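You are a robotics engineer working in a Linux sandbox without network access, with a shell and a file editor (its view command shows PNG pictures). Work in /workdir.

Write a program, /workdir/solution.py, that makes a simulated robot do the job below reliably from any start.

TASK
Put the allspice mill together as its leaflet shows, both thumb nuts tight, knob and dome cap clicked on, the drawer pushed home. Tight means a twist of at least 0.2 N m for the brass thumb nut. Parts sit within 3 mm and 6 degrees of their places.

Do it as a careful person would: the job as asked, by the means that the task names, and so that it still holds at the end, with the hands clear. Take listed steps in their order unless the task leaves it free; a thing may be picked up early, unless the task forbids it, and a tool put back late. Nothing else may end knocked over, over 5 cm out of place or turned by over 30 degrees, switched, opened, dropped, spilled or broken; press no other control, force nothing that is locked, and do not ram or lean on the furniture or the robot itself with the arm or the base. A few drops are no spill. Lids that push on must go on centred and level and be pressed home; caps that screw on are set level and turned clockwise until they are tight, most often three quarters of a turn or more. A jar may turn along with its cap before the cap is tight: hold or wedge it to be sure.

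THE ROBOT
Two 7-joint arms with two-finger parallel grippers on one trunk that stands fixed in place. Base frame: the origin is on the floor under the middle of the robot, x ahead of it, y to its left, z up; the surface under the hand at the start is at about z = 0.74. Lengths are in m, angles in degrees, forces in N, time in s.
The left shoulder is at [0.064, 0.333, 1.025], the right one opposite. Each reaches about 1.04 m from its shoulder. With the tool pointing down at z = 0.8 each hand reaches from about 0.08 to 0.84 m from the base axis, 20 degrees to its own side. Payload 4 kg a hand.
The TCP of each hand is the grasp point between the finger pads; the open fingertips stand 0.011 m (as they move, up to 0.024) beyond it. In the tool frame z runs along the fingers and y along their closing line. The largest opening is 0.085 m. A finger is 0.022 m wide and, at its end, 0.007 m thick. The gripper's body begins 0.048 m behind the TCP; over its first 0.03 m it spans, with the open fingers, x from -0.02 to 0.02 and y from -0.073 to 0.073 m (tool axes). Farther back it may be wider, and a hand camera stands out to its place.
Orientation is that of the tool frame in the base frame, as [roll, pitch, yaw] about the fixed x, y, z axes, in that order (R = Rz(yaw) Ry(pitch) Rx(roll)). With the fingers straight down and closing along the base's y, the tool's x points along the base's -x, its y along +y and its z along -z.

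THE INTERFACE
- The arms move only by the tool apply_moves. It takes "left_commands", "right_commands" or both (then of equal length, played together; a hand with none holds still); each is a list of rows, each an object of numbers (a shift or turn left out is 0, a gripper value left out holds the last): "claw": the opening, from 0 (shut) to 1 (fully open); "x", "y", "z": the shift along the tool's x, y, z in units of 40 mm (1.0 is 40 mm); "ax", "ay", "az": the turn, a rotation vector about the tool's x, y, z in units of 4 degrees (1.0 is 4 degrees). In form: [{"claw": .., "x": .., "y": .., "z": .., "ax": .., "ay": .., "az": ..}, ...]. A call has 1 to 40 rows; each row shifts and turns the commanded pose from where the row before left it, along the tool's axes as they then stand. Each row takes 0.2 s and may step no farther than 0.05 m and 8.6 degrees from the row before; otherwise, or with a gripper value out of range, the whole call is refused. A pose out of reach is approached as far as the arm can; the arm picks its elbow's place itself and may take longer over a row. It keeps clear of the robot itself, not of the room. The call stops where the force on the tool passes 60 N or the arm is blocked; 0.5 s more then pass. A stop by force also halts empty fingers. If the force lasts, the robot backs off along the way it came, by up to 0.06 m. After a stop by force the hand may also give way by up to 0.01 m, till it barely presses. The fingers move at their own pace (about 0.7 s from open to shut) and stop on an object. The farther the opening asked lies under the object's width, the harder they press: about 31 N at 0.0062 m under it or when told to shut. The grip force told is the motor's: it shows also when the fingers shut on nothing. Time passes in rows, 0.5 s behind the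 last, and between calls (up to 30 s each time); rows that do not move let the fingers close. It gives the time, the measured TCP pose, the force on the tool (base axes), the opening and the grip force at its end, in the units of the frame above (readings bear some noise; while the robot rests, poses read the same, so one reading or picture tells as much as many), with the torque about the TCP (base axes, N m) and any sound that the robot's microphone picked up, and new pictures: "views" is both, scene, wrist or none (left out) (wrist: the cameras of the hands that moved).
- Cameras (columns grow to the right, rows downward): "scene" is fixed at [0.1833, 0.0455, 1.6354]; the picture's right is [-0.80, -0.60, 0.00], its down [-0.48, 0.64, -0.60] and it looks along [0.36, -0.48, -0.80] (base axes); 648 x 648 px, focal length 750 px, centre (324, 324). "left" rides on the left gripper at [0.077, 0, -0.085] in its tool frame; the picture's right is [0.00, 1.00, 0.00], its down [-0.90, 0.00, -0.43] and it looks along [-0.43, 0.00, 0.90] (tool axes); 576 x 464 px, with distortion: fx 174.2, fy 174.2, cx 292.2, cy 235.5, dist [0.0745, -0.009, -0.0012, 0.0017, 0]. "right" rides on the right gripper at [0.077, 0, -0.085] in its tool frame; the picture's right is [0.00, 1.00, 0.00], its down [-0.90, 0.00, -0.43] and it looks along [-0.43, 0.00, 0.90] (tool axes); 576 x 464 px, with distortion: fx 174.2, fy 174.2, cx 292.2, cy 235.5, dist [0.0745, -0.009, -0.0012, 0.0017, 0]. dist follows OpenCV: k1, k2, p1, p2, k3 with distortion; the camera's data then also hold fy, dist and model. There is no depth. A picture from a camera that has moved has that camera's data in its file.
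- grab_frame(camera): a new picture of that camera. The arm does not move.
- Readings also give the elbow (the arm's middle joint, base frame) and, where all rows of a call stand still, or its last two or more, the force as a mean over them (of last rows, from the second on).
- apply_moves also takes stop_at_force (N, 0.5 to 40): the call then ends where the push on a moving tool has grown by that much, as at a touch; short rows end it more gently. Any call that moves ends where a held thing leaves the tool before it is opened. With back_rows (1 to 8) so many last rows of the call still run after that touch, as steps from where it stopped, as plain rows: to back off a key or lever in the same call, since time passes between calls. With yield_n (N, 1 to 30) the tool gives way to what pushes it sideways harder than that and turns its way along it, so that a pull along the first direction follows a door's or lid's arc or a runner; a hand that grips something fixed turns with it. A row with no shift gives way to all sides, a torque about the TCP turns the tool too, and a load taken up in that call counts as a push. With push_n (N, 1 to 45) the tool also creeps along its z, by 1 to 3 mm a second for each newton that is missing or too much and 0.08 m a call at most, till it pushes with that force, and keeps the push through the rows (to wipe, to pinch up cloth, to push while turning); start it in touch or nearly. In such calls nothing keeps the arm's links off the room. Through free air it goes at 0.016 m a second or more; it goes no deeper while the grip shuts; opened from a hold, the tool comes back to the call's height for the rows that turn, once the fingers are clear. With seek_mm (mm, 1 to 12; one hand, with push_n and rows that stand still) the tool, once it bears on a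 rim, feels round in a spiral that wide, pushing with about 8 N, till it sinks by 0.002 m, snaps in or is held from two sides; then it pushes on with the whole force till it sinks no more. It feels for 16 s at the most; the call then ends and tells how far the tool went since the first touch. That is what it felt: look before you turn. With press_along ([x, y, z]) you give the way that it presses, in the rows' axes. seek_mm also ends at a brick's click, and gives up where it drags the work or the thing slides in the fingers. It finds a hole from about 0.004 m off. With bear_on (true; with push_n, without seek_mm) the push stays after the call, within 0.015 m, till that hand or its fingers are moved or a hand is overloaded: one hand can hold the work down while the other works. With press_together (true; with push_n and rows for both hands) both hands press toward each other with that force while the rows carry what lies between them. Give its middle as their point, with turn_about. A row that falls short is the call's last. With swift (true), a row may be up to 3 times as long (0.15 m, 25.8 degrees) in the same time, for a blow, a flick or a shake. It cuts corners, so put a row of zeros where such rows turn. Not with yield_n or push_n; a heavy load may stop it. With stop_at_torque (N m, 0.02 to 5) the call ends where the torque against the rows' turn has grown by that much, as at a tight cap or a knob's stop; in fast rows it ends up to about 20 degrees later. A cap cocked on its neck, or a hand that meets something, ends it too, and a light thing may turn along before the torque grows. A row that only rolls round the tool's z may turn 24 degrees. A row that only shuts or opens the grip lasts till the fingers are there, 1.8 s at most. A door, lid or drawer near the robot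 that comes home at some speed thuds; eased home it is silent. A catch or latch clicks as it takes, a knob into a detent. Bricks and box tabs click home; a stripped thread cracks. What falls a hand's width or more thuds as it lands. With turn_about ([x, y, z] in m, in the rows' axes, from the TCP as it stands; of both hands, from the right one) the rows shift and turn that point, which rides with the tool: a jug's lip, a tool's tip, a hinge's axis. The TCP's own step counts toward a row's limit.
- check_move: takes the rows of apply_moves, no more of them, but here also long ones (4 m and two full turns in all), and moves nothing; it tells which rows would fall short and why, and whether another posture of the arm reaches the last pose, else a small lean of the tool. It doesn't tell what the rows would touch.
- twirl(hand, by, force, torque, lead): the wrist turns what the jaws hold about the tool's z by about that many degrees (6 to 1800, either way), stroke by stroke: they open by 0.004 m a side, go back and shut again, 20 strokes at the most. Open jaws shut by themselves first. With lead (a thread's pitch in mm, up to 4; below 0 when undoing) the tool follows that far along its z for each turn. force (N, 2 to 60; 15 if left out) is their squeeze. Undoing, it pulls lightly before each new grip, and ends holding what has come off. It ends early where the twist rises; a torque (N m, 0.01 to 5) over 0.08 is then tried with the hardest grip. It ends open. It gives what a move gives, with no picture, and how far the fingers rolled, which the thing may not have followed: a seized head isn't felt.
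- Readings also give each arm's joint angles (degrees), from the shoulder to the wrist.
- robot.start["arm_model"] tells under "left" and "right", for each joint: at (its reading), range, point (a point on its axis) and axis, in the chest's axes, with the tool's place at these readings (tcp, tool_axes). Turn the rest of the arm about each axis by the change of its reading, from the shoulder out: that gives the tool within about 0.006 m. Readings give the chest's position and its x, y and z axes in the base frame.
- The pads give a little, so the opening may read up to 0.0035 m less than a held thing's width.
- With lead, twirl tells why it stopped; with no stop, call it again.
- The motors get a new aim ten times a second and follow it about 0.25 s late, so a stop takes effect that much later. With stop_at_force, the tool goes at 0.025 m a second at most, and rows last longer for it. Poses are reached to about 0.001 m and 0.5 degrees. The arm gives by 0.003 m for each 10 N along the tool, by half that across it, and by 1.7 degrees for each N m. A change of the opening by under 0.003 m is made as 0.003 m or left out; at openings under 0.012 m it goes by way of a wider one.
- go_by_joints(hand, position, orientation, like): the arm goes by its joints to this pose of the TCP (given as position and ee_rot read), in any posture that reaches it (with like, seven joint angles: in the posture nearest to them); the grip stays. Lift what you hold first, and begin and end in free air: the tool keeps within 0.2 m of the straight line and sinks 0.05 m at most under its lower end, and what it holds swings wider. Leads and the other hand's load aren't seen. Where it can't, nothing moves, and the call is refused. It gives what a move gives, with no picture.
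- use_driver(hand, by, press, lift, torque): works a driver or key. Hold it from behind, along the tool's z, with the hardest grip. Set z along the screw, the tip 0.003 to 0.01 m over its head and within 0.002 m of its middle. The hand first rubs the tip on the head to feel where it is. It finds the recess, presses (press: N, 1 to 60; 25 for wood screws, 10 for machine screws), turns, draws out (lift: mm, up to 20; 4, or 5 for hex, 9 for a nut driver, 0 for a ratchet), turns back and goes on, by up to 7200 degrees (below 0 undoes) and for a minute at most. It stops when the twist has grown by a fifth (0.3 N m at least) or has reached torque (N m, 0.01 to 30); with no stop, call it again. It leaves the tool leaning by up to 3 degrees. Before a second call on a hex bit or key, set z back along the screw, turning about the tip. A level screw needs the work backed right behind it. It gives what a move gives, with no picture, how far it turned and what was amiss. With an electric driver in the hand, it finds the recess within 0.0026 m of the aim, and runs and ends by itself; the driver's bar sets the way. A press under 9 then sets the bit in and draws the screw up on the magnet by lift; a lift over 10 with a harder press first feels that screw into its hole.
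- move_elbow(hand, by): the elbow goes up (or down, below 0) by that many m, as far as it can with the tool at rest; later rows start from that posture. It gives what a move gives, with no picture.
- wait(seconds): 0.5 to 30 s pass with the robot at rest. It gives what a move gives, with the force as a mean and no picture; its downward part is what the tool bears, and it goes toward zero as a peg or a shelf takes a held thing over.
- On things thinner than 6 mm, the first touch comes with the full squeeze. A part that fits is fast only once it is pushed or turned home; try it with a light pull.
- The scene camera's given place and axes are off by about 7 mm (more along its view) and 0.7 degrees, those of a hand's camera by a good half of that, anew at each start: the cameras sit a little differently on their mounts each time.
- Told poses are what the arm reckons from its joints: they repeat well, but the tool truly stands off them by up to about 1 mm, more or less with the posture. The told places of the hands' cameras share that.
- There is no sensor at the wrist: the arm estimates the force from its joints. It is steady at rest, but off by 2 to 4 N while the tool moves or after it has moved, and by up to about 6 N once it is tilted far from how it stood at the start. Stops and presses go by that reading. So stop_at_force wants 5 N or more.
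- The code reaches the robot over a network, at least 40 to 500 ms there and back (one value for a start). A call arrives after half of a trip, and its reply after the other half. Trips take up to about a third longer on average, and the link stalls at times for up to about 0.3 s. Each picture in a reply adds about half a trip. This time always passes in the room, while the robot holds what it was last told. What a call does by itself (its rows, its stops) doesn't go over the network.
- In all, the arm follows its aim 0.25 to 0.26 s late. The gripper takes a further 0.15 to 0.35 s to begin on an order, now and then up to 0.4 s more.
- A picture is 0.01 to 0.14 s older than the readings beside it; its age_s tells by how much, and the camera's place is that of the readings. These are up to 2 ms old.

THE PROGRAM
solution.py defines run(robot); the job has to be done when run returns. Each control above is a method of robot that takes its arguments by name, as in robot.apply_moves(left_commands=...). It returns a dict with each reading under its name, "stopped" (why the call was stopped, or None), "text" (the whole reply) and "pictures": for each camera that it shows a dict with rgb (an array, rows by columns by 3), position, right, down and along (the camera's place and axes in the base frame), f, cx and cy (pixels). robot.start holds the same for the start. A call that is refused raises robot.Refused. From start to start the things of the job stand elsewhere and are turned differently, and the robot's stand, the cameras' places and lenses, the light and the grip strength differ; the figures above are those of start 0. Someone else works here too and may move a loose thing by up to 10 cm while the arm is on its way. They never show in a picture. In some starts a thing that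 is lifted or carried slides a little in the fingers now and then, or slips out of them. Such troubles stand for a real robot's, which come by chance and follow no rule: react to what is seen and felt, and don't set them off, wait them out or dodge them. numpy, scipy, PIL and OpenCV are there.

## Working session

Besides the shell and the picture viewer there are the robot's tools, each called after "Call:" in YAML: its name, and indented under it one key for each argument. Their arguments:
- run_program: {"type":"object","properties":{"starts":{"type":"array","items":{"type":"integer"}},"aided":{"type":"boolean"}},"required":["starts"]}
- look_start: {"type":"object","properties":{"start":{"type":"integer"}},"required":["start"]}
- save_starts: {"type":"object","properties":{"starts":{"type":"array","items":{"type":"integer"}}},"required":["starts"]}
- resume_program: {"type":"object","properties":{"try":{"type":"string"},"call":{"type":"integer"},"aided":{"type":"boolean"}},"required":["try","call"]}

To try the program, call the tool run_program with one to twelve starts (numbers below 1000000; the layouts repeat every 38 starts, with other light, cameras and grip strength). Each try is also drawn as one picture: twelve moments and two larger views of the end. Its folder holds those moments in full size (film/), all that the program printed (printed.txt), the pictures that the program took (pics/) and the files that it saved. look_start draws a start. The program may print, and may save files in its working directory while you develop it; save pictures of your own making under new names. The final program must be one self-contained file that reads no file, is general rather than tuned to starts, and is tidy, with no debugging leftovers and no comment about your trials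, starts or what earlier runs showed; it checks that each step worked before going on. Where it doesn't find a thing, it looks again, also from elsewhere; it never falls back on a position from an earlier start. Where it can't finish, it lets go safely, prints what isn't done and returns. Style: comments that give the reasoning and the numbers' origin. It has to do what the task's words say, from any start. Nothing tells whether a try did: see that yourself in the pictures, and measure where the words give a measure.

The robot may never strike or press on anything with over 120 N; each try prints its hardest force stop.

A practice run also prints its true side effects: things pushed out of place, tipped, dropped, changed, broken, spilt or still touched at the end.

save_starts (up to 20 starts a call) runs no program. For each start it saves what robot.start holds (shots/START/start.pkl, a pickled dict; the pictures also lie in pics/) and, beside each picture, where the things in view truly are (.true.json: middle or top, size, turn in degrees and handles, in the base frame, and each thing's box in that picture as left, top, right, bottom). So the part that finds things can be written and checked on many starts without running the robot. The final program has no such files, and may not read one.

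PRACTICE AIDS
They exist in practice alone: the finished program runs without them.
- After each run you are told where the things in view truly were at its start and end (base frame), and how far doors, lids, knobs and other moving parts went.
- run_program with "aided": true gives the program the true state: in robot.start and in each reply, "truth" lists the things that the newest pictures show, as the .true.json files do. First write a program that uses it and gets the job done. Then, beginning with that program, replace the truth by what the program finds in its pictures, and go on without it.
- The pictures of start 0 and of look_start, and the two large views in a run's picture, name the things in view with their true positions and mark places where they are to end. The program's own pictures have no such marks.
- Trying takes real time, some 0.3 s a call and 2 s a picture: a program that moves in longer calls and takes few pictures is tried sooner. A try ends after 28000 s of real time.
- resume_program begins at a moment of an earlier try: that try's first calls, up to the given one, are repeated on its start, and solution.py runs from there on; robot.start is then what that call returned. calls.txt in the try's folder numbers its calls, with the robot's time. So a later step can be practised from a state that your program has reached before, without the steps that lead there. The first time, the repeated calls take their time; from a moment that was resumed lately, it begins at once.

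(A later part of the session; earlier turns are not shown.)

Call:
run_program:
  starts: [0,1,2,3,4,5,6,7,8,9,10,11]
  aided: true

```text
start 0: the program ran to its end; ended at 36 s after 16 calls; force stops 0; side effects: none; picture: runs/008_start0/film.png
truly, at the start (base frame, m): walnut mill box middle [0.655, -0.371, 0.806], turned -92.0 degrees; ring burr middle [0.648, -0.549, 0.75], turned -131.0 degrees; burr spindle middle [0.704, -0.183, 0.804], turned -88.0 degrees; copper hopper middle [0.568, -0.223, 0.763], turned 1.0 degrees; iron bridge middle [0.648, -0.15, 0.767], turned -88.0 degrees; brass bush middle [0.508, -0.202, 0.75], turned 115.0 degrees; red grind ring middle [0.604, -0.712, 0.747], turned -42.0 degrees; steel crank middle [0.441, -0.294, 0.749], turned 4.0 degrees; catch drawer middle [0.427, -0.486, 0.76], turned 149.0 degrees; brass thumb nut middle [0.5, -0.386, 0.747], turned 72.0 degrees; brass thumb nut middle [0.733, -0.678, 0.747], turned -152.0 degrees; black dome cap middle [0.724, -0.476, 0.749], turned 9.0 degrees; walnut crank knob middle [0.509, -0.511, 0.754], turned 3.0 degrees; cork stopper middle [0.482, -0.049, 0.752], turned -90.0 degrees; cork stopper middle [0.482, 0.013, 0.752], turned -90.0 degrees; cork stopper middle [0.482, 0.075, 0.752], turned -90.0 degrees
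truly, at the end (base frame, m): walnut mill box middle [0.655, -0.371, 0.806], turned -92.0 degrees; ring burr middle [0.648, -0.549, 0.75], turned -131.0 degrees; burr spindle middle [0.704, -0.183, 0.804], turned -88.0 degrees; copper hopper middle [0.568, -0.223, 0.763], turned 1.0 degrees; iron bridge middle [0.648, -0.15, 0.767], turned -88.0 degrees; brass bush middle [0.508, -0.202, 0.75], turned 115.0 degrees; red grind ring middle [0.604, -0.712, 0.747], turned -42.0 degrees; steel crank middle [0.441, -0.294, 0.749], turned 4.0 degrees; catch drawer middle [0.427, -0.486, 0.76], turned 149.0 degrees; brass thumb nut middle [0.5, -0.386, 0.747], turned 72.0 degrees; brass thumb nut middle [0.733, -0.678, 0.747], turned -152.0 degrees; black dome cap middle [0.724, -0.476, 0.749], turned 9.0 degrees; walnut crank knob middle [0.509, -0.511, 0.754], turned 3.0 degrees; mill leaflet middle [0.862, -0.353, 0.873], turned -88.0 degrees; lemongrass stalk middle [0.497, 0.399, 0.787], turned -90.0 degrees; spindle stand middle [0.675, -0.149, 0.751], turned -88.0 degrees

start 1: the program ran to its end; ended at 34 s after 17 calls; force stops 0; side effects: none; picture: runs/008_start1/film.png
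truly, at the start (base frame, m): walnut mill box middle [0.701, -0.356, 0.806], turned -96.0 degrees; ring burr middle [0.553, -0.469, 0.75], turned -75.0 degrees; burr spindle middle [0.731, -0.136, 0.804], turned -98.0 degrees; copper hopper middle [0.481, -0.07, 0.763], turned -60.0 degrees; iron bridge middle [0.681, -0.094, 0.767], turned -98.0 degrees; brass bush middle [0.552, -0.098, 0.75], turned -35.0 degrees; red grind ring middle [0.545, -0.382, 0.747], turned -75.0 degrees; steel crank middle [0.477, -0.24, 0.749], turned -90.0 degrees; catch drawer middle [0.565, -0.189, 0.76], turned -153.0 degrees; brass thumb nut middle [0.675, -0.575, 0.747], turned -147.0 degrees; brass thumb nut middle [0.697, -0.518, 0.747], turned 143.0 degrees; black dome cap middle [0.63, -0.554, 0.749], turned 2.0 degrees; walnut crank knob middle [0.488, -0.441, 0.754], turned 38.0 degrees; cork stopper middle [0.532, 0.001, 0.752], turned -90.0 degrees; cork stopper middle [0.532, 0.063, 0.752], turned -90.0 degrees; cork stopper middle [0.532, 0.125, 0.752], turned -90.0 degrees
truly, at the end (base frame, m): walnut mill box middle [0.701, -0.356, 0.806], turned -96.0 degrees; ring burr middle [0.553, -0.469, 0.75], turned -75.0 degrees; burr spindle middle [0.731, -0.136, 0.804], turned -98.0 degrees; copper hopper middle [0.481, -0.07, 0.763], turned -60.0 degrees; iron bridge middle [0.681, -0.094, 0.767], turned -98.0 degrees; brass bush middle [0.552, -0.098, 0.75], turned -35.0 degrees; red grind ring middle [0.545, -0.382, 0.747], turned -75.0 degrees; steel crank middle [0.477, -0.24, 0.749], turned -90.0 degrees; catch drawer middle [0.565, -0.189, 0.76], turned -153.0 degrees; brass thumb nut middle [0.675, -0.575, 0.747], turned -147.0 degrees; brass thumb nut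 middle [0.697, -0.518, 0.747], turned 143.0 degrees; black dome cap middle [0.63, -0.554, 0.749], turned 2.0 degrees; walnut crank knob middle [0.488, -0.441, 0.754], turned 38.0 degrees; spindle stand middle [0.708, -0.098, 0.751], turned -98.0 degrees; cork stopper middle [0.532, 0.001, 0.752], turned -90.0 degrees; rack upright middle [0.677, 0.037, 0.782], turned -90.0 degrees

start 2: the program ran to its end; ended at 38 s after 17 calls; force stops 0; side effects: none; picture: runs/008_start2/film.png
truly, at the start (base frame, m): walnut mill box middle [0.652, -0.369, 0.806], turned -82.0 degrees; ring burr middle [0.549, -0.578, 0.75], turned 7.0 degrees; burr spindle middle [0.715, -0.2, 0.804], turned -90.0 degrees; copper hopper middle [0.412, -0.267, 0.763], turned -159.0 degrees; iron bridge middle [0.66, -0.165, 0.767], turned -90.0 degrees; brass bush middle [0.601, -0.09, 0.75], turned 34.0 degrees; red grind ring middle [0.404, -0.556, 0.747], turned 167.0 degrees; steel crank middle [0.659, -0.562, 0.749], turned 41.0 degrees; catch drawer middle [0.554, -0.228, 0.76], turned -103.0 degrees; brass thumb nut middle [0.471, -0.472, 0.747], turned 173.0 degrees; brass thumb nut middle [0.53, -0.353, 0.747], turned 172.0 degrees; black dome cap middle [0.595, -0.713, 0.749], turned -154.0 degrees; walnut crank knob middle [0.539, -0.517, 0.754], turned 43.0 degrees; header sign middle [0.701, 0.015, 0.83], turned -90.0 degrees; rack upright middle [0.627, -0.013, 0.782], turned -90.0 degrees; rack upright middle [0.627, 0.043, 0.782], turned -90.0 degrees
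truly, at the end (base frame, m): walnut mill box middle [0.652, -0.369, 0.806], turned -82.0 degrees; ring burr middle [0.549, -0.578, 0.75], turned 7.0 degrees; burr spindle middle [0.715, -0.2, 0.804], turned -90.0 degrees; copper hopper middle [0.412, -0.267, 0.763], turned -159.0 degrees; iron bridge middle [0.66, -0.165, 0.767], turned -90.0 degrees; brass bush middle [0.601, -0.09, 0.75], turned 34.0 degrees; red grind ring middle [0.404, -0.556, 0.747], turned 167.0 degrees; steel crank middle [0.659, -0.562, 0.749], turned 41.0 degrees; catch drawer middle [0.554, -0.228, 0.76], turned -103.0 degrees; brass thumb nut middle [0.471, -0.472, 0.747], turned 173.0 degrees; brass thumb nut middle [0.53, -0.353, 0.747], turned 172.0 degrees; black dome cap middle [0.595, -0.713, 0.749], turned -154.0 degrees; walnut crank knob middle [0.539, -0.517, 0.754], turned 43.0 degrees; lemongrass stalk middle [0.497, 0.399, 0.787], turned -90.0 degrees; top rail middle [0.497, 0.225, 0.746], turned -88.0 degrees; mill leaflet middle [0.865, -0.355, 0.873], turned -92.0 degrees

start 3: the program ran to its end; ended at 35 s after 16 calls; force stops 0; side effects: none; picture: runs/008_start3/film.png
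truly, at the start (base frame, m): walnut mill box middle [0.567, -0.407, 0.806], turned 116.0 degrees; ring burr middle [0.714, -0.557, 0.75], turned 94.0 degrees; burr spindle middle [0.708, -0.188, 0.804], turned -92.0 degrees; copper hopper middle [0.552, -0.147, 0.763], turned -169.0 degrees; iron bridge middle [0.654, -0.152, 0.767], turned -92.0 degrees; brass bush middle [0.595, -0.27, 0.75], turned 155.0 degrees; red grind ring middle [0.655, -0.64, 0.747], turned 13.0 degrees; steel crank middle [0.448, -0.642, 0.749], turned -26.0 degrees; catch drawer middle [0.515, -0.225, 0.76], turned -90.0 degrees; brass thumb nut middle [0.403, -0.279, 0.747], turned -113.0 degrees; brass thumb nut middle [0.567, -0.6, 0.747], turned -89.0 degrees; black dome cap middle [0.701, -0.403, 0.749], turned 41.0 degrees; walnut crank knob middle [0.438, -0.425, 0.754], turned -61.0 degrees; cork stopper middle [0.482, -0.049, 0.752], turned -90.0 degrees; cork stopper middle [0.482, 0.013, 0.752], turned -90.0 degrees; cork stopper middle [0.482, 0.075, 0.752], turned -90.0 degrees
truly, at the end (base frame, m): walnut mill box middle [0.567, -0.407, 0.806], turned 116.0 degrees; ring burr middle [0.714, -0.557, 0.75], turned 94.0 degrees; burr spindle middle [0.708, -0.188, 0.804], turned -92.0 degrees; copper hopper middle [0.552, -0.147, 0.763], turned -169.0 degrees; iron bridge middle [0.654, -0.152, 0.767], turned -92.0 degrees; brass bush middle [0.595, -0.27, 0.75], turned 155.0 degrees; red grind ring middle [0.655, -0.64, 0.747], turned 13.0 degrees; steel crank middle [0.448, -0.642, 0.749], turned -26.0 degrees; catch drawer middle [0.515, -0.225, 0.76], turned -90.0 degrees; brass thumb nut middle [0.403, -0.279, 0.747], turned -113.0 degrees; brass thumb nut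 middle [0.567, -0.6, 0.747], turned -89.0 degrees; black dome cap middle [0.701, -0.403, 0.749], turned 41.0 degrees; walnut crank knob middle [0.438, -0.425, 0.754], turned -61.0 degrees; cork stopper middle [0.482, -0.049, 0.752], turned -90.0 degrees; spindle stand middle [0.681, -0.152, 0.751], turned -92.0 degrees; rack upright middle [0.627, -0.013, 0.782], turned -90.0 degrees

start 4: the program ran to its end; ended at 41 s after 16 calls; force stops 0; side effects: none; picture: runs/008_start4/film.png
truly, at the start (base frame, m): walnut mill box middle [0.714, -0.393, 0.806], turned -91.0 degrees; ring burr middle [0.65, -0.62, 0.75], turned -22.0 degrees; burr spindle middle [0.759, -0.241, 0.804], turned -93.0 degrees; copper hopper middle [0.583, -0.174, 0.763], turned -83.0 degrees; iron bridge middle [0.706, -0.203, 0.767], turned -93.0 degrees; brass bush middle [0.601, -0.408, 0.75], turned 27.0 degrees; red grind ring middle [0.473, -0.437, 0.747], turned 20.0 degrees; steel crank middle [0.725, -0.581, 0.749], turned 117.0 degrees; catch drawer middle [0.555, -0.313, 0.76], turned -4.0 degrees; brass thumb nut middle [0.701, -0.7, 0.747], turned 100.0 degrees; brass thumb nut middle [0.6, -0.55, 0.747], turned 1.0 degrees; black dome cap middle [0.555, -0.702, 0.749], turned 136.0 degrees; walnut crank knob middle [0.528, -0.531, 0.754], turned 62.0 degrees; cork stopper middle [0.532, -0.037, 0.752], turned -90.0 degrees; cork stopper middle [0.532, -0.099, 0.752], turned -90.0 degrees; cork stopper middle [0.532, 0.025, 0.752], turned -90.0 degrees
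truly, at the end (base frame, m): walnut mill box middle [0.714, -0.393, 0.806], turned -91.0 degrees; ring burr middle [0.65, -0.62, 0.75], turned -22.0 degrees; burr spindle middle [0.759, -0.241, 0.804], turned -93.0 degrees; copper hopper middle [0.583, -0.174, 0.763], turned -83.0 degrees; iron bridge middle [0.706, -0.203, 0.767], turned -93.0 degrees; brass bush middle [0.601, -0.408, 0.75], turned 27.0 degrees; red grind ring middle [0.473, -0.437, 0.747], turned 20.0 degrees; steel crank middle [0.725, -0.581, 0.749], turned 117.0 degrees; catch drawer middle [0.555, -0.313, 0.76], turned -4.0 degrees; brass thumb nut middle [0.701, -0.7, 0.747], turned 100.0 degrees; brass thumb nut middle [0.6, -0.55, 0.747], turned 1.0 degrees; black dome cap middle [0.555, -0.702, 0.749], turned 136.0 degrees; walnut crank knob middle [0.528, -0.531, 0.754], turned 62.0 degrees; mill leaflet middle [0.91, -0.379, 0.873], turned -91.0 degrees; spindle stand middle [0.733, -0.205, 0.751], turned -93.0 degrees; rack upright middle [0.677, -0.063, 0.782], turned -90.0 degrees

start 5: the program ran to its end; ended at 36 s after 17 calls; force stops 0; side effects: none; picture: runs/008_start5/film.png
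truly, at the start (base frame, m): walnut mill box middle [0.696, -0.347, 0.806], turned -91.0 degrees; ring burr middle [0.569, -0.513, 0.75], turned 89.0 degrees; burr spindle middle [0.757, -0.203, 0.804], turned -85.0 degrees; copper hopper middle [0.56, -0.161, 0.763], turned -57.0 degrees; iron bridge middle [0.699, -0.173, 0.767], turned -85.0 degrees; brass bush middle [0.814, -0.048, 0.75], turned 54.0 degrees; red grind ring middle [0.617, -0.661, 0.747], turned 118.0 degrees; steel crank middle [0.568, -0.393, 0.749], turned -56.0 degrees; catch drawer middle [0.415, -0.373, 0.76], turned 17.0 degrees; brass thumb nut middle [0.381, -0.515, 0.747], turned -109.0 degrees; brass thumb nut middle [0.735, -0.646, 0.747], turned 177.0 degrees; black dome cap middle [0.542, -0.313, 0.749], turned -168.0 degrees; walnut crank knob middle [0.737, -0.508, 0.754], turned -61.0 degrees; cork stopper middle [0.532, -0.049, 0.752], turned -90.0 degrees; cork stopper middle [0.532, 0.013, 0.752], turned -90.0 degrees; cork stopper middle [0.532, 0.075, 0.752], turned -90.0 degrees
truly, at the end (base frame, m): walnut mill box middle [0.696, -0.347, 0.806], turned -91.0 degrees; ring burr middle [0.569, -0.513, 0.75], turned 89.0 degrees; burr spindle middle [0.757, -0.203, 0.804], turned -85.0 degrees; copper hopper middle [0.56, -0.161, 0.763], turned -57.0 degrees; iron bridge middle [0.699, -0.173, 0.767], turned -85.0 degrees; brass bush middle [0.814, -0.048, 0.75], turned 54.0 degrees; red grind ring middle [0.617, -0.661, 0.747], turned 118.0 degrees; steel crank middle [0.568, -0.393, 0.749], turned -56.0 degrees; catch drawer middle [0.415, -0.373, 0.76], turned 17.0 degrees; brass thumb nut middle [0.381, -0.515, 0.747], turned -109.0 degrees; brass thumb nut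 middle [0.735, -0.646, 0.747], turned 177.0 degrees; black dome cap middle [0.542, -0.313, 0.749], turned -168.0 degrees; walnut crank knob middle [0.737, -0.508, 0.754], turned -61.0 degrees; spindle stand middle [0.726, -0.171, 0.751], turned -85.0 degrees; rack upright middle [0.677, -0.013, 0.782], turned -90.0 degrees; header sign middle [0.751, 0.015, 0.83], turned -90.0 degrees

start 6: the program ran to its end; ended at 32 s after 16 calls; force stops 0; side effects: none; picture: runs/008_start6/film.png
truly, at the start (base frame, m): walnut mill box middle [0.656, -0.297, 0.806], turned -87.0 degrees; ring burr middle [0.35, -0.459, 0.75], turned -25.0 degrees; burr spindle middle [0.696, -0.158, 0.804], turned -85.0 degrees; copper hopper middle [0.505, -0.196, 0.763], turned -169.0 degrees; iron bridge middle [0.638, -0.127, 0.767], turned -85.0 degrees; brass bush middle [0.625, -0.409, 0.75], turned 126.0 degrees; red grind ring middle [0.577, -0.445, 0.747], turned -93.0 degrees; steel crank middle [0.559, -0.642, 0.749], turned -78.0 degrees; catch drawer middle [0.396, -0.146, 0.76], turned -94.0 degrees; brass thumb nut middle [0.419, -0.32, 0.747], turned -107.0 degrees; brass thumb nut middle [0.554, -0.514, 0.747], turned -162.0 degrees; black dome cap middle [0.493, -0.449, 0.749], turned 45.0 degrees; walnut crank knob middle [0.483, -0.365, 0.754], turned 69.0 degrees; cork stopper middle [0.482, 0.001, 0.752], turned -90.0 degrees; cork stopper middle [0.482, 0.063, 0.752], turned -90.0 degrees; cork stopper middle [0.482, 0.125, 0.752], turned -90.0 degrees
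truly, at the end (base frame, m): walnut mill box middle [0.656, -0.297, 0.806], turned -87.0 degrees; ring burr middle [0.35, -0.459, 0.75], turned -25.0 degrees; burr spindle middle [0.696, -0.158, 0.804], turned -85.0 degrees; copper hopper middle [0.505, -0.196, 0.763], turned -169.0 degrees; iron bridge middle [0.638, -0.127, 0.767], turned -85.0 degrees; brass bush middle [0.625, -0.409, 0.75], turned 126.0 degrees; red grind ring middle [0.577, -0.445, 0.747], turned -93.0 degrees; steel crank middle [0.559, -0.642, 0.749], turned -78.0 degrees; catch drawer middle [0.396, -0.146, 0.76], turned -94.0 degrees; brass thumb nut middle [0.419, -0.32, 0.747], turned -107.0 degrees; brass thumb nut middle [0.554, -0.514, 0.747], turned -162.0 degrees; black dome cap middle [0.493, -0.449, 0.749], turned 45.0 degrees; walnut crank knob middle [0.483, -0.365, 0.754], turned 69.0 degrees; mill leaflet middle [0.851, -0.294, 0.873], turned -92.0 degrees; spindle stand middle [0.665, -0.125, 0.751], turned -85.0 degrees; lemongrass stalk middle [0.497, 0.449, 0.787], turned -90.0 degrees

start 7: the program ran to its end; ended at 38 s after 17 calls; force stops 0; side effects: none; picture: runs/008_start7/film.png
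truly, at the start (base frame, m): walnut mill box middle [0.66, -0.439, 0.806], turned -85.0 degrees; ring burr middle [0.467, -0.686, 0.75], turned 82.0 degrees; burr spindle middle [0.635, -0.234, 0.804], turned -84.0 degrees; copper hopper middle [0.486, -0.257, 0.763], turned 45.0 degrees; iron bridge middle [0.577, -0.205, 0.767], turned -84.0 degrees; brass bush middle [0.692, -0.14, 0.75], turned 36.0 degrees; red grind ring middle [0.33, -0.455, 0.747], turned -107.0 degrees; steel crank middle [0.463, -0.609, 0.749], turned 164.0 degrees; catch drawer middle [0.494, -0.397, 0.76], turned -145.0 degrees; brass thumb nut middle [0.594, -0.559, 0.747], turned -86.0 degrees; brass thumb nut middle [0.654, -0.725, 0.747], turned 116.0 degrees; black dome cap middle [0.618, -0.664, 0.749], turned -180.0 degrees; walnut crank knob middle [0.402, -0.324, 0.754], turned -161.0 degrees; cork stopper middle [0.482, -0.099, 0.752], turned -90.0 degrees; cork stopper middle [0.482, -0.037, 0.752], turned -90.0 degrees; price sign middle [0.56, -0.035, 0.763], turned -90.0 degrees
truly, at the end (base frame, m): walnut mill box middle [0.66, -0.439, 0.806], turned -85.0 degrees; ring burr middle [0.467, -0.686, 0.75], turned 82.0 degrees; burr spindle middle [0.635, -0.234, 0.804], turned -84.0 degrees; copper hopper middle [0.486, -0.257, 0.763], turned 45.0 degrees; iron bridge middle [0.577, -0.205, 0.767], turned -84.0 degrees; brass bush middle [0.692, -0.14, 0.75], turned 36.0 degrees; red grind ring middle [0.243, -0.475, 0.747], turned -101.0 degrees; steel crank middle [0.463, -0.609, 0.749], turned 164.0 degrees; catch drawer middle [0.494, -0.397, 0.76], turned -145.0 degrees; brass thumb nut middle [0.594, -0.559, 0.747], turned -86.0 degrees; brass thumb nut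 middle [0.654, -0.725, 0.747], turned 116.0 degrees; black dome cap middle [0.618, -0.664, 0.749], turned -180.0 degrees; walnut crank knob middle [0.402, -0.324, 0.754], turned -161.0 degrees; lemongrass stalk middle [0.497, 0.349, 0.787], turned -90.0 degrees; square column middle [0.112, -0.777, 0.78], turned -180.0 degrees; red grinder crank middle [0.091, -0.675, 0.754], turned 90.0 degrees

start 8: the program ran to its end; ended at 32 s after 17 calls; force stops 0; side effects: none; picture: runs/008_start8/film.png
truly, at the start (base frame, m): walnut mill box middle [0.656, -0.444, 0.806], turned 82.0 degrees; ring burr middle [0.435, -0.669, 0.75], turned 60.0 degrees; burr spindle middle [0.712, -0.304, 0.804], turned -90.0 degrees; copper hopper middle [0.555, -0.226, 0.763], turned 151.0 degrees; iron bridge middle [0.657, -0.269, 0.767], turned -90.0 degrees; brass bush middle [0.483, -0.289, 0.75], turned 168.0 degrees; red grind ring middle [0.426, -0.765, 0.747], turned 12.0 degrees; steel crank middle [0.671, -0.639, 0.749], turned -159.0 degrees; catch drawer middle [0.372, -0.414, 0.76], turned 38.0 degrees; brass thumb nut middle [0.483, -0.481, 0.747], turned -135.0 degrees; brass thumb nut middle [0.57, -0.578, 0.747], turned -179.0 degrees; black dome cap middle [0.487, -0.548, 0.749], turned -83.0 degrees; walnut crank knob middle [0.653, -0.788, 0.754], turned 171.0 degrees; header sign middle [0.701, -0.085, 0.83], turned -90.0 degrees; rack upright middle [0.627, -0.057, 0.782], turned -90.0 degrees; rack upright middle [0.627, -0.113, 0.782], turned -90.0 degrees
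truly, at the end (base frame, m): walnut mill box middle [0.656, -0.444, 0.806], turned 82.0 degrees; ring burr middle [0.435, -0.669, 0.75], turned 60.0 degrees; burr spindle middle [0.712, -0.304, 0.804], turned -90.0 degrees; copper hopper middle [0.555, -0.226, 0.763], turned 151.0 degrees; iron bridge middle [0.657, -0.269, 0.767], turned -90.0 degrees; brass bush middle [0.483, -0.289, 0.75], turned 168.0 degrees; red grind ring middle [0.426, -0.765, 0.747], turned 12.0 degrees; steel crank middle [0.671, -0.639, 0.749], turned -159.0 degrees; catch drawer middle [0.372, -0.414, 0.76], turned 38.0 degrees; brass thumb nut middle [0.483, -0.481, 0.747], turned -135.0 degrees; brass thumb nut middle [0.57, -0.578, 0.747], turned -179.0 degrees; black dome cap middle [0.487, -0.548, 0.749], turned -83.0 degrees; walnut crank knob middle [0.653, -0.788, 0.754], turned 171.0 degrees; cork stopper middle [0.482, -0.149, 0.752], turned -90.0 degrees; rack upright middle [0.627, -0.113, 0.782], turned -90.0 degrees; price sign middle [0.56, -0.085, 0.763], turned -90.0 degrees

start 9: the program ran to its end; ended at 35 s after 16 calls; force stops 0; side effects: none; picture: runs/008_start9/film.png
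truly, at the start (base frame, m): walnut mill box middle [0.685, -0.285, 0.806], turned -89.0 degrees; ring burr middle [0.426, -0.276, 0.75], turned -176.0 degrees; burr spindle middle [0.765, -0.15, 0.804], turned -90.0 degrees; copper hopper middle [0.528, -0.251, 0.763], turned 39.0 degrees; iron bridge middle [0.71, -0.115, 0.767], turned -90.0 degrees; brass bush middle [0.866, -0.012, 0.75], turned -54.0 degrees; red grind ring middle [0.647, -0.611, 0.747], turned -174.0 degrees; steel crank middle [0.487, -0.401, 0.749], turned -137.0 degrees; catch drawer middle [0.599, -0.134, 0.76], turned -20.0 degrees; brass thumb nut middle [0.569, -0.538, 0.747], turned -32.0 degrees; brass thumb nut middle [0.626, -0.395, 0.747], turned -144.0 degrees; black dome cap middle [0.605, -0.491, 0.749], turned 160.0 degrees; walnut crank knob middle [0.76, -0.526, 0.754], turned 91.0 degrees; cork stopper middle [0.532, 0.001, 0.752], turned -90.0 degrees; cork stopper middle [0.532, 0.063, 0.752], turned -90.0 degrees; cork stopper middle [0.532, 0.125, 0.752], turned -90.0 degrees
truly, at the end (base frame, m): walnut mill box middle [0.685, -0.285, 0.806], turned -89.0 degrees; ring burr middle [0.426, -0.276, 0.75], turned -176.0 degrees; burr spindle middle [0.765, -0.15, 0.804], turned -90.0 degrees; copper hopper middle [0.528, -0.251, 0.763], turned 39.0 degrees; iron bridge middle [0.71, -0.115, 0.767], turned -90.0 degrees; brass bush middle [0.866, -0.012, 0.75], turned -54.0 degrees; red grind ring middle [0.647, -0.611, 0.747], turned -174.0 degrees; steel crank middle [0.487, -0.401, 0.749], turned -137.0 degrees; catch drawer middle [0.599, -0.134, 0.76], turned -20.0 degrees; brass thumb nut middle [0.569, -0.538, 0.747], turned -32.0 degrees; brass thumb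 nut middle [0.626, -0.395, 0.747], turned -144.0 degrees; black dome cap middle [0.605, -0.491, 0.749], turned 160.0 degrees; walnut crank knob middle [0.76, -0.526, 0.754], turned 91.0 degrees; spindle stand middle [0.737, -0.115, 0.751], turned -90.0 degrees; rack upright middle [0.677, 0.037, 0.782], turned -90.0 degrees; header sign middle [0.751, 0.065, 0.83], turned -90.0 degrees

start 10: the program ran to its end; ended at 35 s after 16 calls; force stops 0; side effects: none; picture: runs/008_start10/film.png
truly, at the start (base frame, m): walnut mill box middle [0.639, -0.355, 0.806], turned -84.0 degrees; ring burr middle [0.572, -0.583, 0.75], turned 0.0 degrees; burr spindle middle [0.707, -0.219, 0.804], turned -92.0 degrees; copper hopper middle [0.853, -0.092, 0.763], turned 72.0 degrees; iron bridge middle [0.653, -0.182, 0.767], turned -92.0 degrees; brass bush middle [0.551, -0.148, 0.75], turned -150.0 degrees; red grind ring middle [0.441, -0.481, 0.747], turned 148.0 degrees; steel crank middle [0.501, -0.688, 0.749], turned -129.0 degrees; catch drawer middle [0.457, -0.319, 0.76], turned 82.0 degrees; brass thumb nut middle [0.551, -0.515, 0.747], turned 179.0 degrees; brass thumb nut middle [0.517, -0.46, 0.747], turned -124.0 degrees; black dome cap middle [0.694, -0.545, 0.749], turned 13.0 degrees; walnut crank knob middle [0.596, -0.468, 0.754], turned -147.0 degrees; header sign middle [0.701, 0.015, 0.83], turned -90.0 degrees; rack upright middle [0.627, -0.013, 0.782], turned -90.0 degrees; rack upright middle [0.627, 0.043, 0.782], turned -90.0 degrees
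truly, at the end (base frame, m): walnut mill box middle [0.639, -0.355, 0.806], turned -84.0 degrees; ring burr middle [0.572, -0.583, 0.75], turned 0.0 degrees; burr spindle middle [0.707, -0.219, 0.804], turned -92.0 degrees; copper hopper middle [0.853, -0.092, 0.763], turned 72.0 degrees; iron bridge middle [0.653, -0.182, 0.767], turned -92.0 degrees; brass bush middle [0.551, -0.148, 0.75], turned -150.0 degrees; red grind ring middle [0.441, -0.481, 0.747], turned 148.0 degrees; steel crank middle [0.501, -0.688, 0.749], turned -129.0 degrees; catch drawer middle [0.457, -0.319, 0.76], turned 82.0 degrees; brass thumb nut middle [0.551, -0.515, 0.747], turned 179.0 degrees; brass thumb nut middle [0.517, -0.46, 0.747], turned -124.0 degrees; black dome cap middle [0.694, -0.545, 0.749], turned 13.0 degrees; walnut crank knob middle [0.596, -0.468, 0.754], turned -147.0 degrees; cork stopper middle [0.482, -0.049, 0.752], turned -90.0 degrees; spindle stand middle [0.68, -0.183, 0.751], turned -92.0 degrees; rack upright middle [0.627, -0.013, 0.782], turned -90.0 degrees

start 11: the program ran to its end; ended at 37 s after 16 calls; force stops 0; side effects: none; picture: runs/008_start11/film.png
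truly, at the start (base frame, m): walnut mill box middle [0.512, -0.367, 0.806], turned -84.0 degrees; ring burr middle [0.69, -0.408, 0.75], turned -164.0 degrees; burr spindle middle [0.762, -0.204, 0.804], turned -85.0 degrees; copper hopper middle [0.614, -0.11, 0.763], turned -90.0 degrees; iron bridge middle [0.704, -0.174, 0.767], turned -85.0 degrees; brass bush middle [0.747, -0.49, 0.75], turned -117.0 degrees; red grind ring middle [0.554, -0.625, 0.747], turned 133.0 degrees; steel crank middle [0.78, -0.643, 0.749], turned -54.0 degrees; catch drawer middle [0.54, -0.197, 0.76], turned 89.0 degrees; brass thumb nut middle [0.712, -0.308, 0.747], turned 167.0 degrees; brass thumb nut middle [0.419, -0.494, 0.747], turned 138.0 degrees; black dome cap middle [0.578, -0.697, 0.749], turned 75.0 degrees; walnut crank knob middle [0.76, -0.398, 0.754], turned 97.0 degrees; cork stopper middle [0.532, -0.049, 0.752], turned -90.0 degrees; cork stopper middle [0.532, 0.013, 0.752], turned -90.0 degrees; cork stopper middle [0.532, 0.075, 0.752], turned -90.0 degrees
truly, at the end (base frame, m): walnut mill box middle [0.512, -0.367, 0.806], turned -84.0 degrees; ring burr middle [0.69, -0.408, 0.75], turned -164.0 degrees; burr spindle middle [0.762, -0.204, 0.804], turned -85.0 degrees; copper hopper middle [0.614, -0.11, 0.763], turned -90.0 degrees; iron bridge middle [0.704, -0.174, 0.767], turned -85.0 degrees; brass bush middle [0.747, -0.49, 0.75], turned -117.0 degrees; red grind ring middle [0.554, -0.625, 0.747], turned 133.0 degrees; steel crank middle [0.78, -0.643, 0.749], turned -54.0 degrees; catch drawer middle [0.54, -0.197, 0.76], turned 89.0 degrees; brass thumb nut middle [0.712, -0.308, 0.747], turned 167.0 degrees; brass thumb nut middle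 [0.419, -0.494, 0.747], turned 138.0 degrees; black dome cap middle [0.578, -0.697, 0.749], turned 75.0 degrees; walnut crank knob middle [0.76, -0.398, 0.754], turned 97.0 degrees; lemongrass stalk middle [0.547, 0.399, 0.787], turned -90.0 degrees; square column middle [0.162, -0.727, 0.78], turned -180.0 degrees; top rail middle [0.547, 0.225, 0.746], turned -88.0 degrees
```

```bash
cd /workdir; ls -la --time-style=full-iso runs/*/log.pkl; du -sh runs; df -h . | tail -1
```

```text
-rw-r--r-- 1 agent agent  9627337 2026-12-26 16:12:21.218042484 +0000 runs/004_start33/log.pkl
-rw-r--r-- 1 agent agent 28197556 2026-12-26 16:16:53.078052420 +0000 runs/005_start17/log.pkl
-rw-r--r-- 1 agent agent 22561030 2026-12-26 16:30:47.670082924 +0000 runs/006_start15/log.pkl
-rw-r--r-- 1 agent agent 16114961 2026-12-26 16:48:15.998121239 +0000 runs/007_start15/log.pkl
-rw-r--r-- 1 agent agent 13339963 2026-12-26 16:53:15.330132179 +0000 runs/008_start0/log.pkl
-rw-r--r-- 1 agent agent 13339981 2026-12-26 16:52:21.530130213 +0000 runs/008_start1/log.pkl
-rw-r--r-- 1 agent agent 13339977 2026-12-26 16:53:08.766131939 +0000 runs/008_start10/log.pkl
-rw-r--r-- 1 agent agent 13339991 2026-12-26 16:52:22.062130232 +0000 runs/008_start11/log.pkl
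-rw-r--r-- 1 agent agent 13339960 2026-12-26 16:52:49.394131231 +0000 runs/008_start2/log.pkl
-rw-r--r-- 1 agent agent 13339972 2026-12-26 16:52:49.138131222 +0000 runs/008_start3/log.pkl
-rw-r--r-- 1 agent agent 13339986 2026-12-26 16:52:27.578130434 +0000 runs/008_start4/log.pkl
-rw-r--r-- 1 agent agent 13339827 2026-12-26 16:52:48.594131202 +0000 runs/008_start5/log.pkl
-rw-r--r-- 1 agent agent 13339975 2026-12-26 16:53:13.222132102 +0000 runs/008_start6/log.pkl
-rw-r--r-- 1 agent agent 13339997 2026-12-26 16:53:19.242132322 +0000 runs/008_start7/log.pkl
-rw-r--r-- 1 agent agent 13339952 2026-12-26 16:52:17.362130061 +0000 runs/008_start8/log.pkl
-rw-r--r-- 1 agent agent 13339960 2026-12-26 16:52:43.898131031 +0000 runs/008_start9/log.pkl
390M	runs
/dev/vda        252G  2.0G   80G   3% /
```

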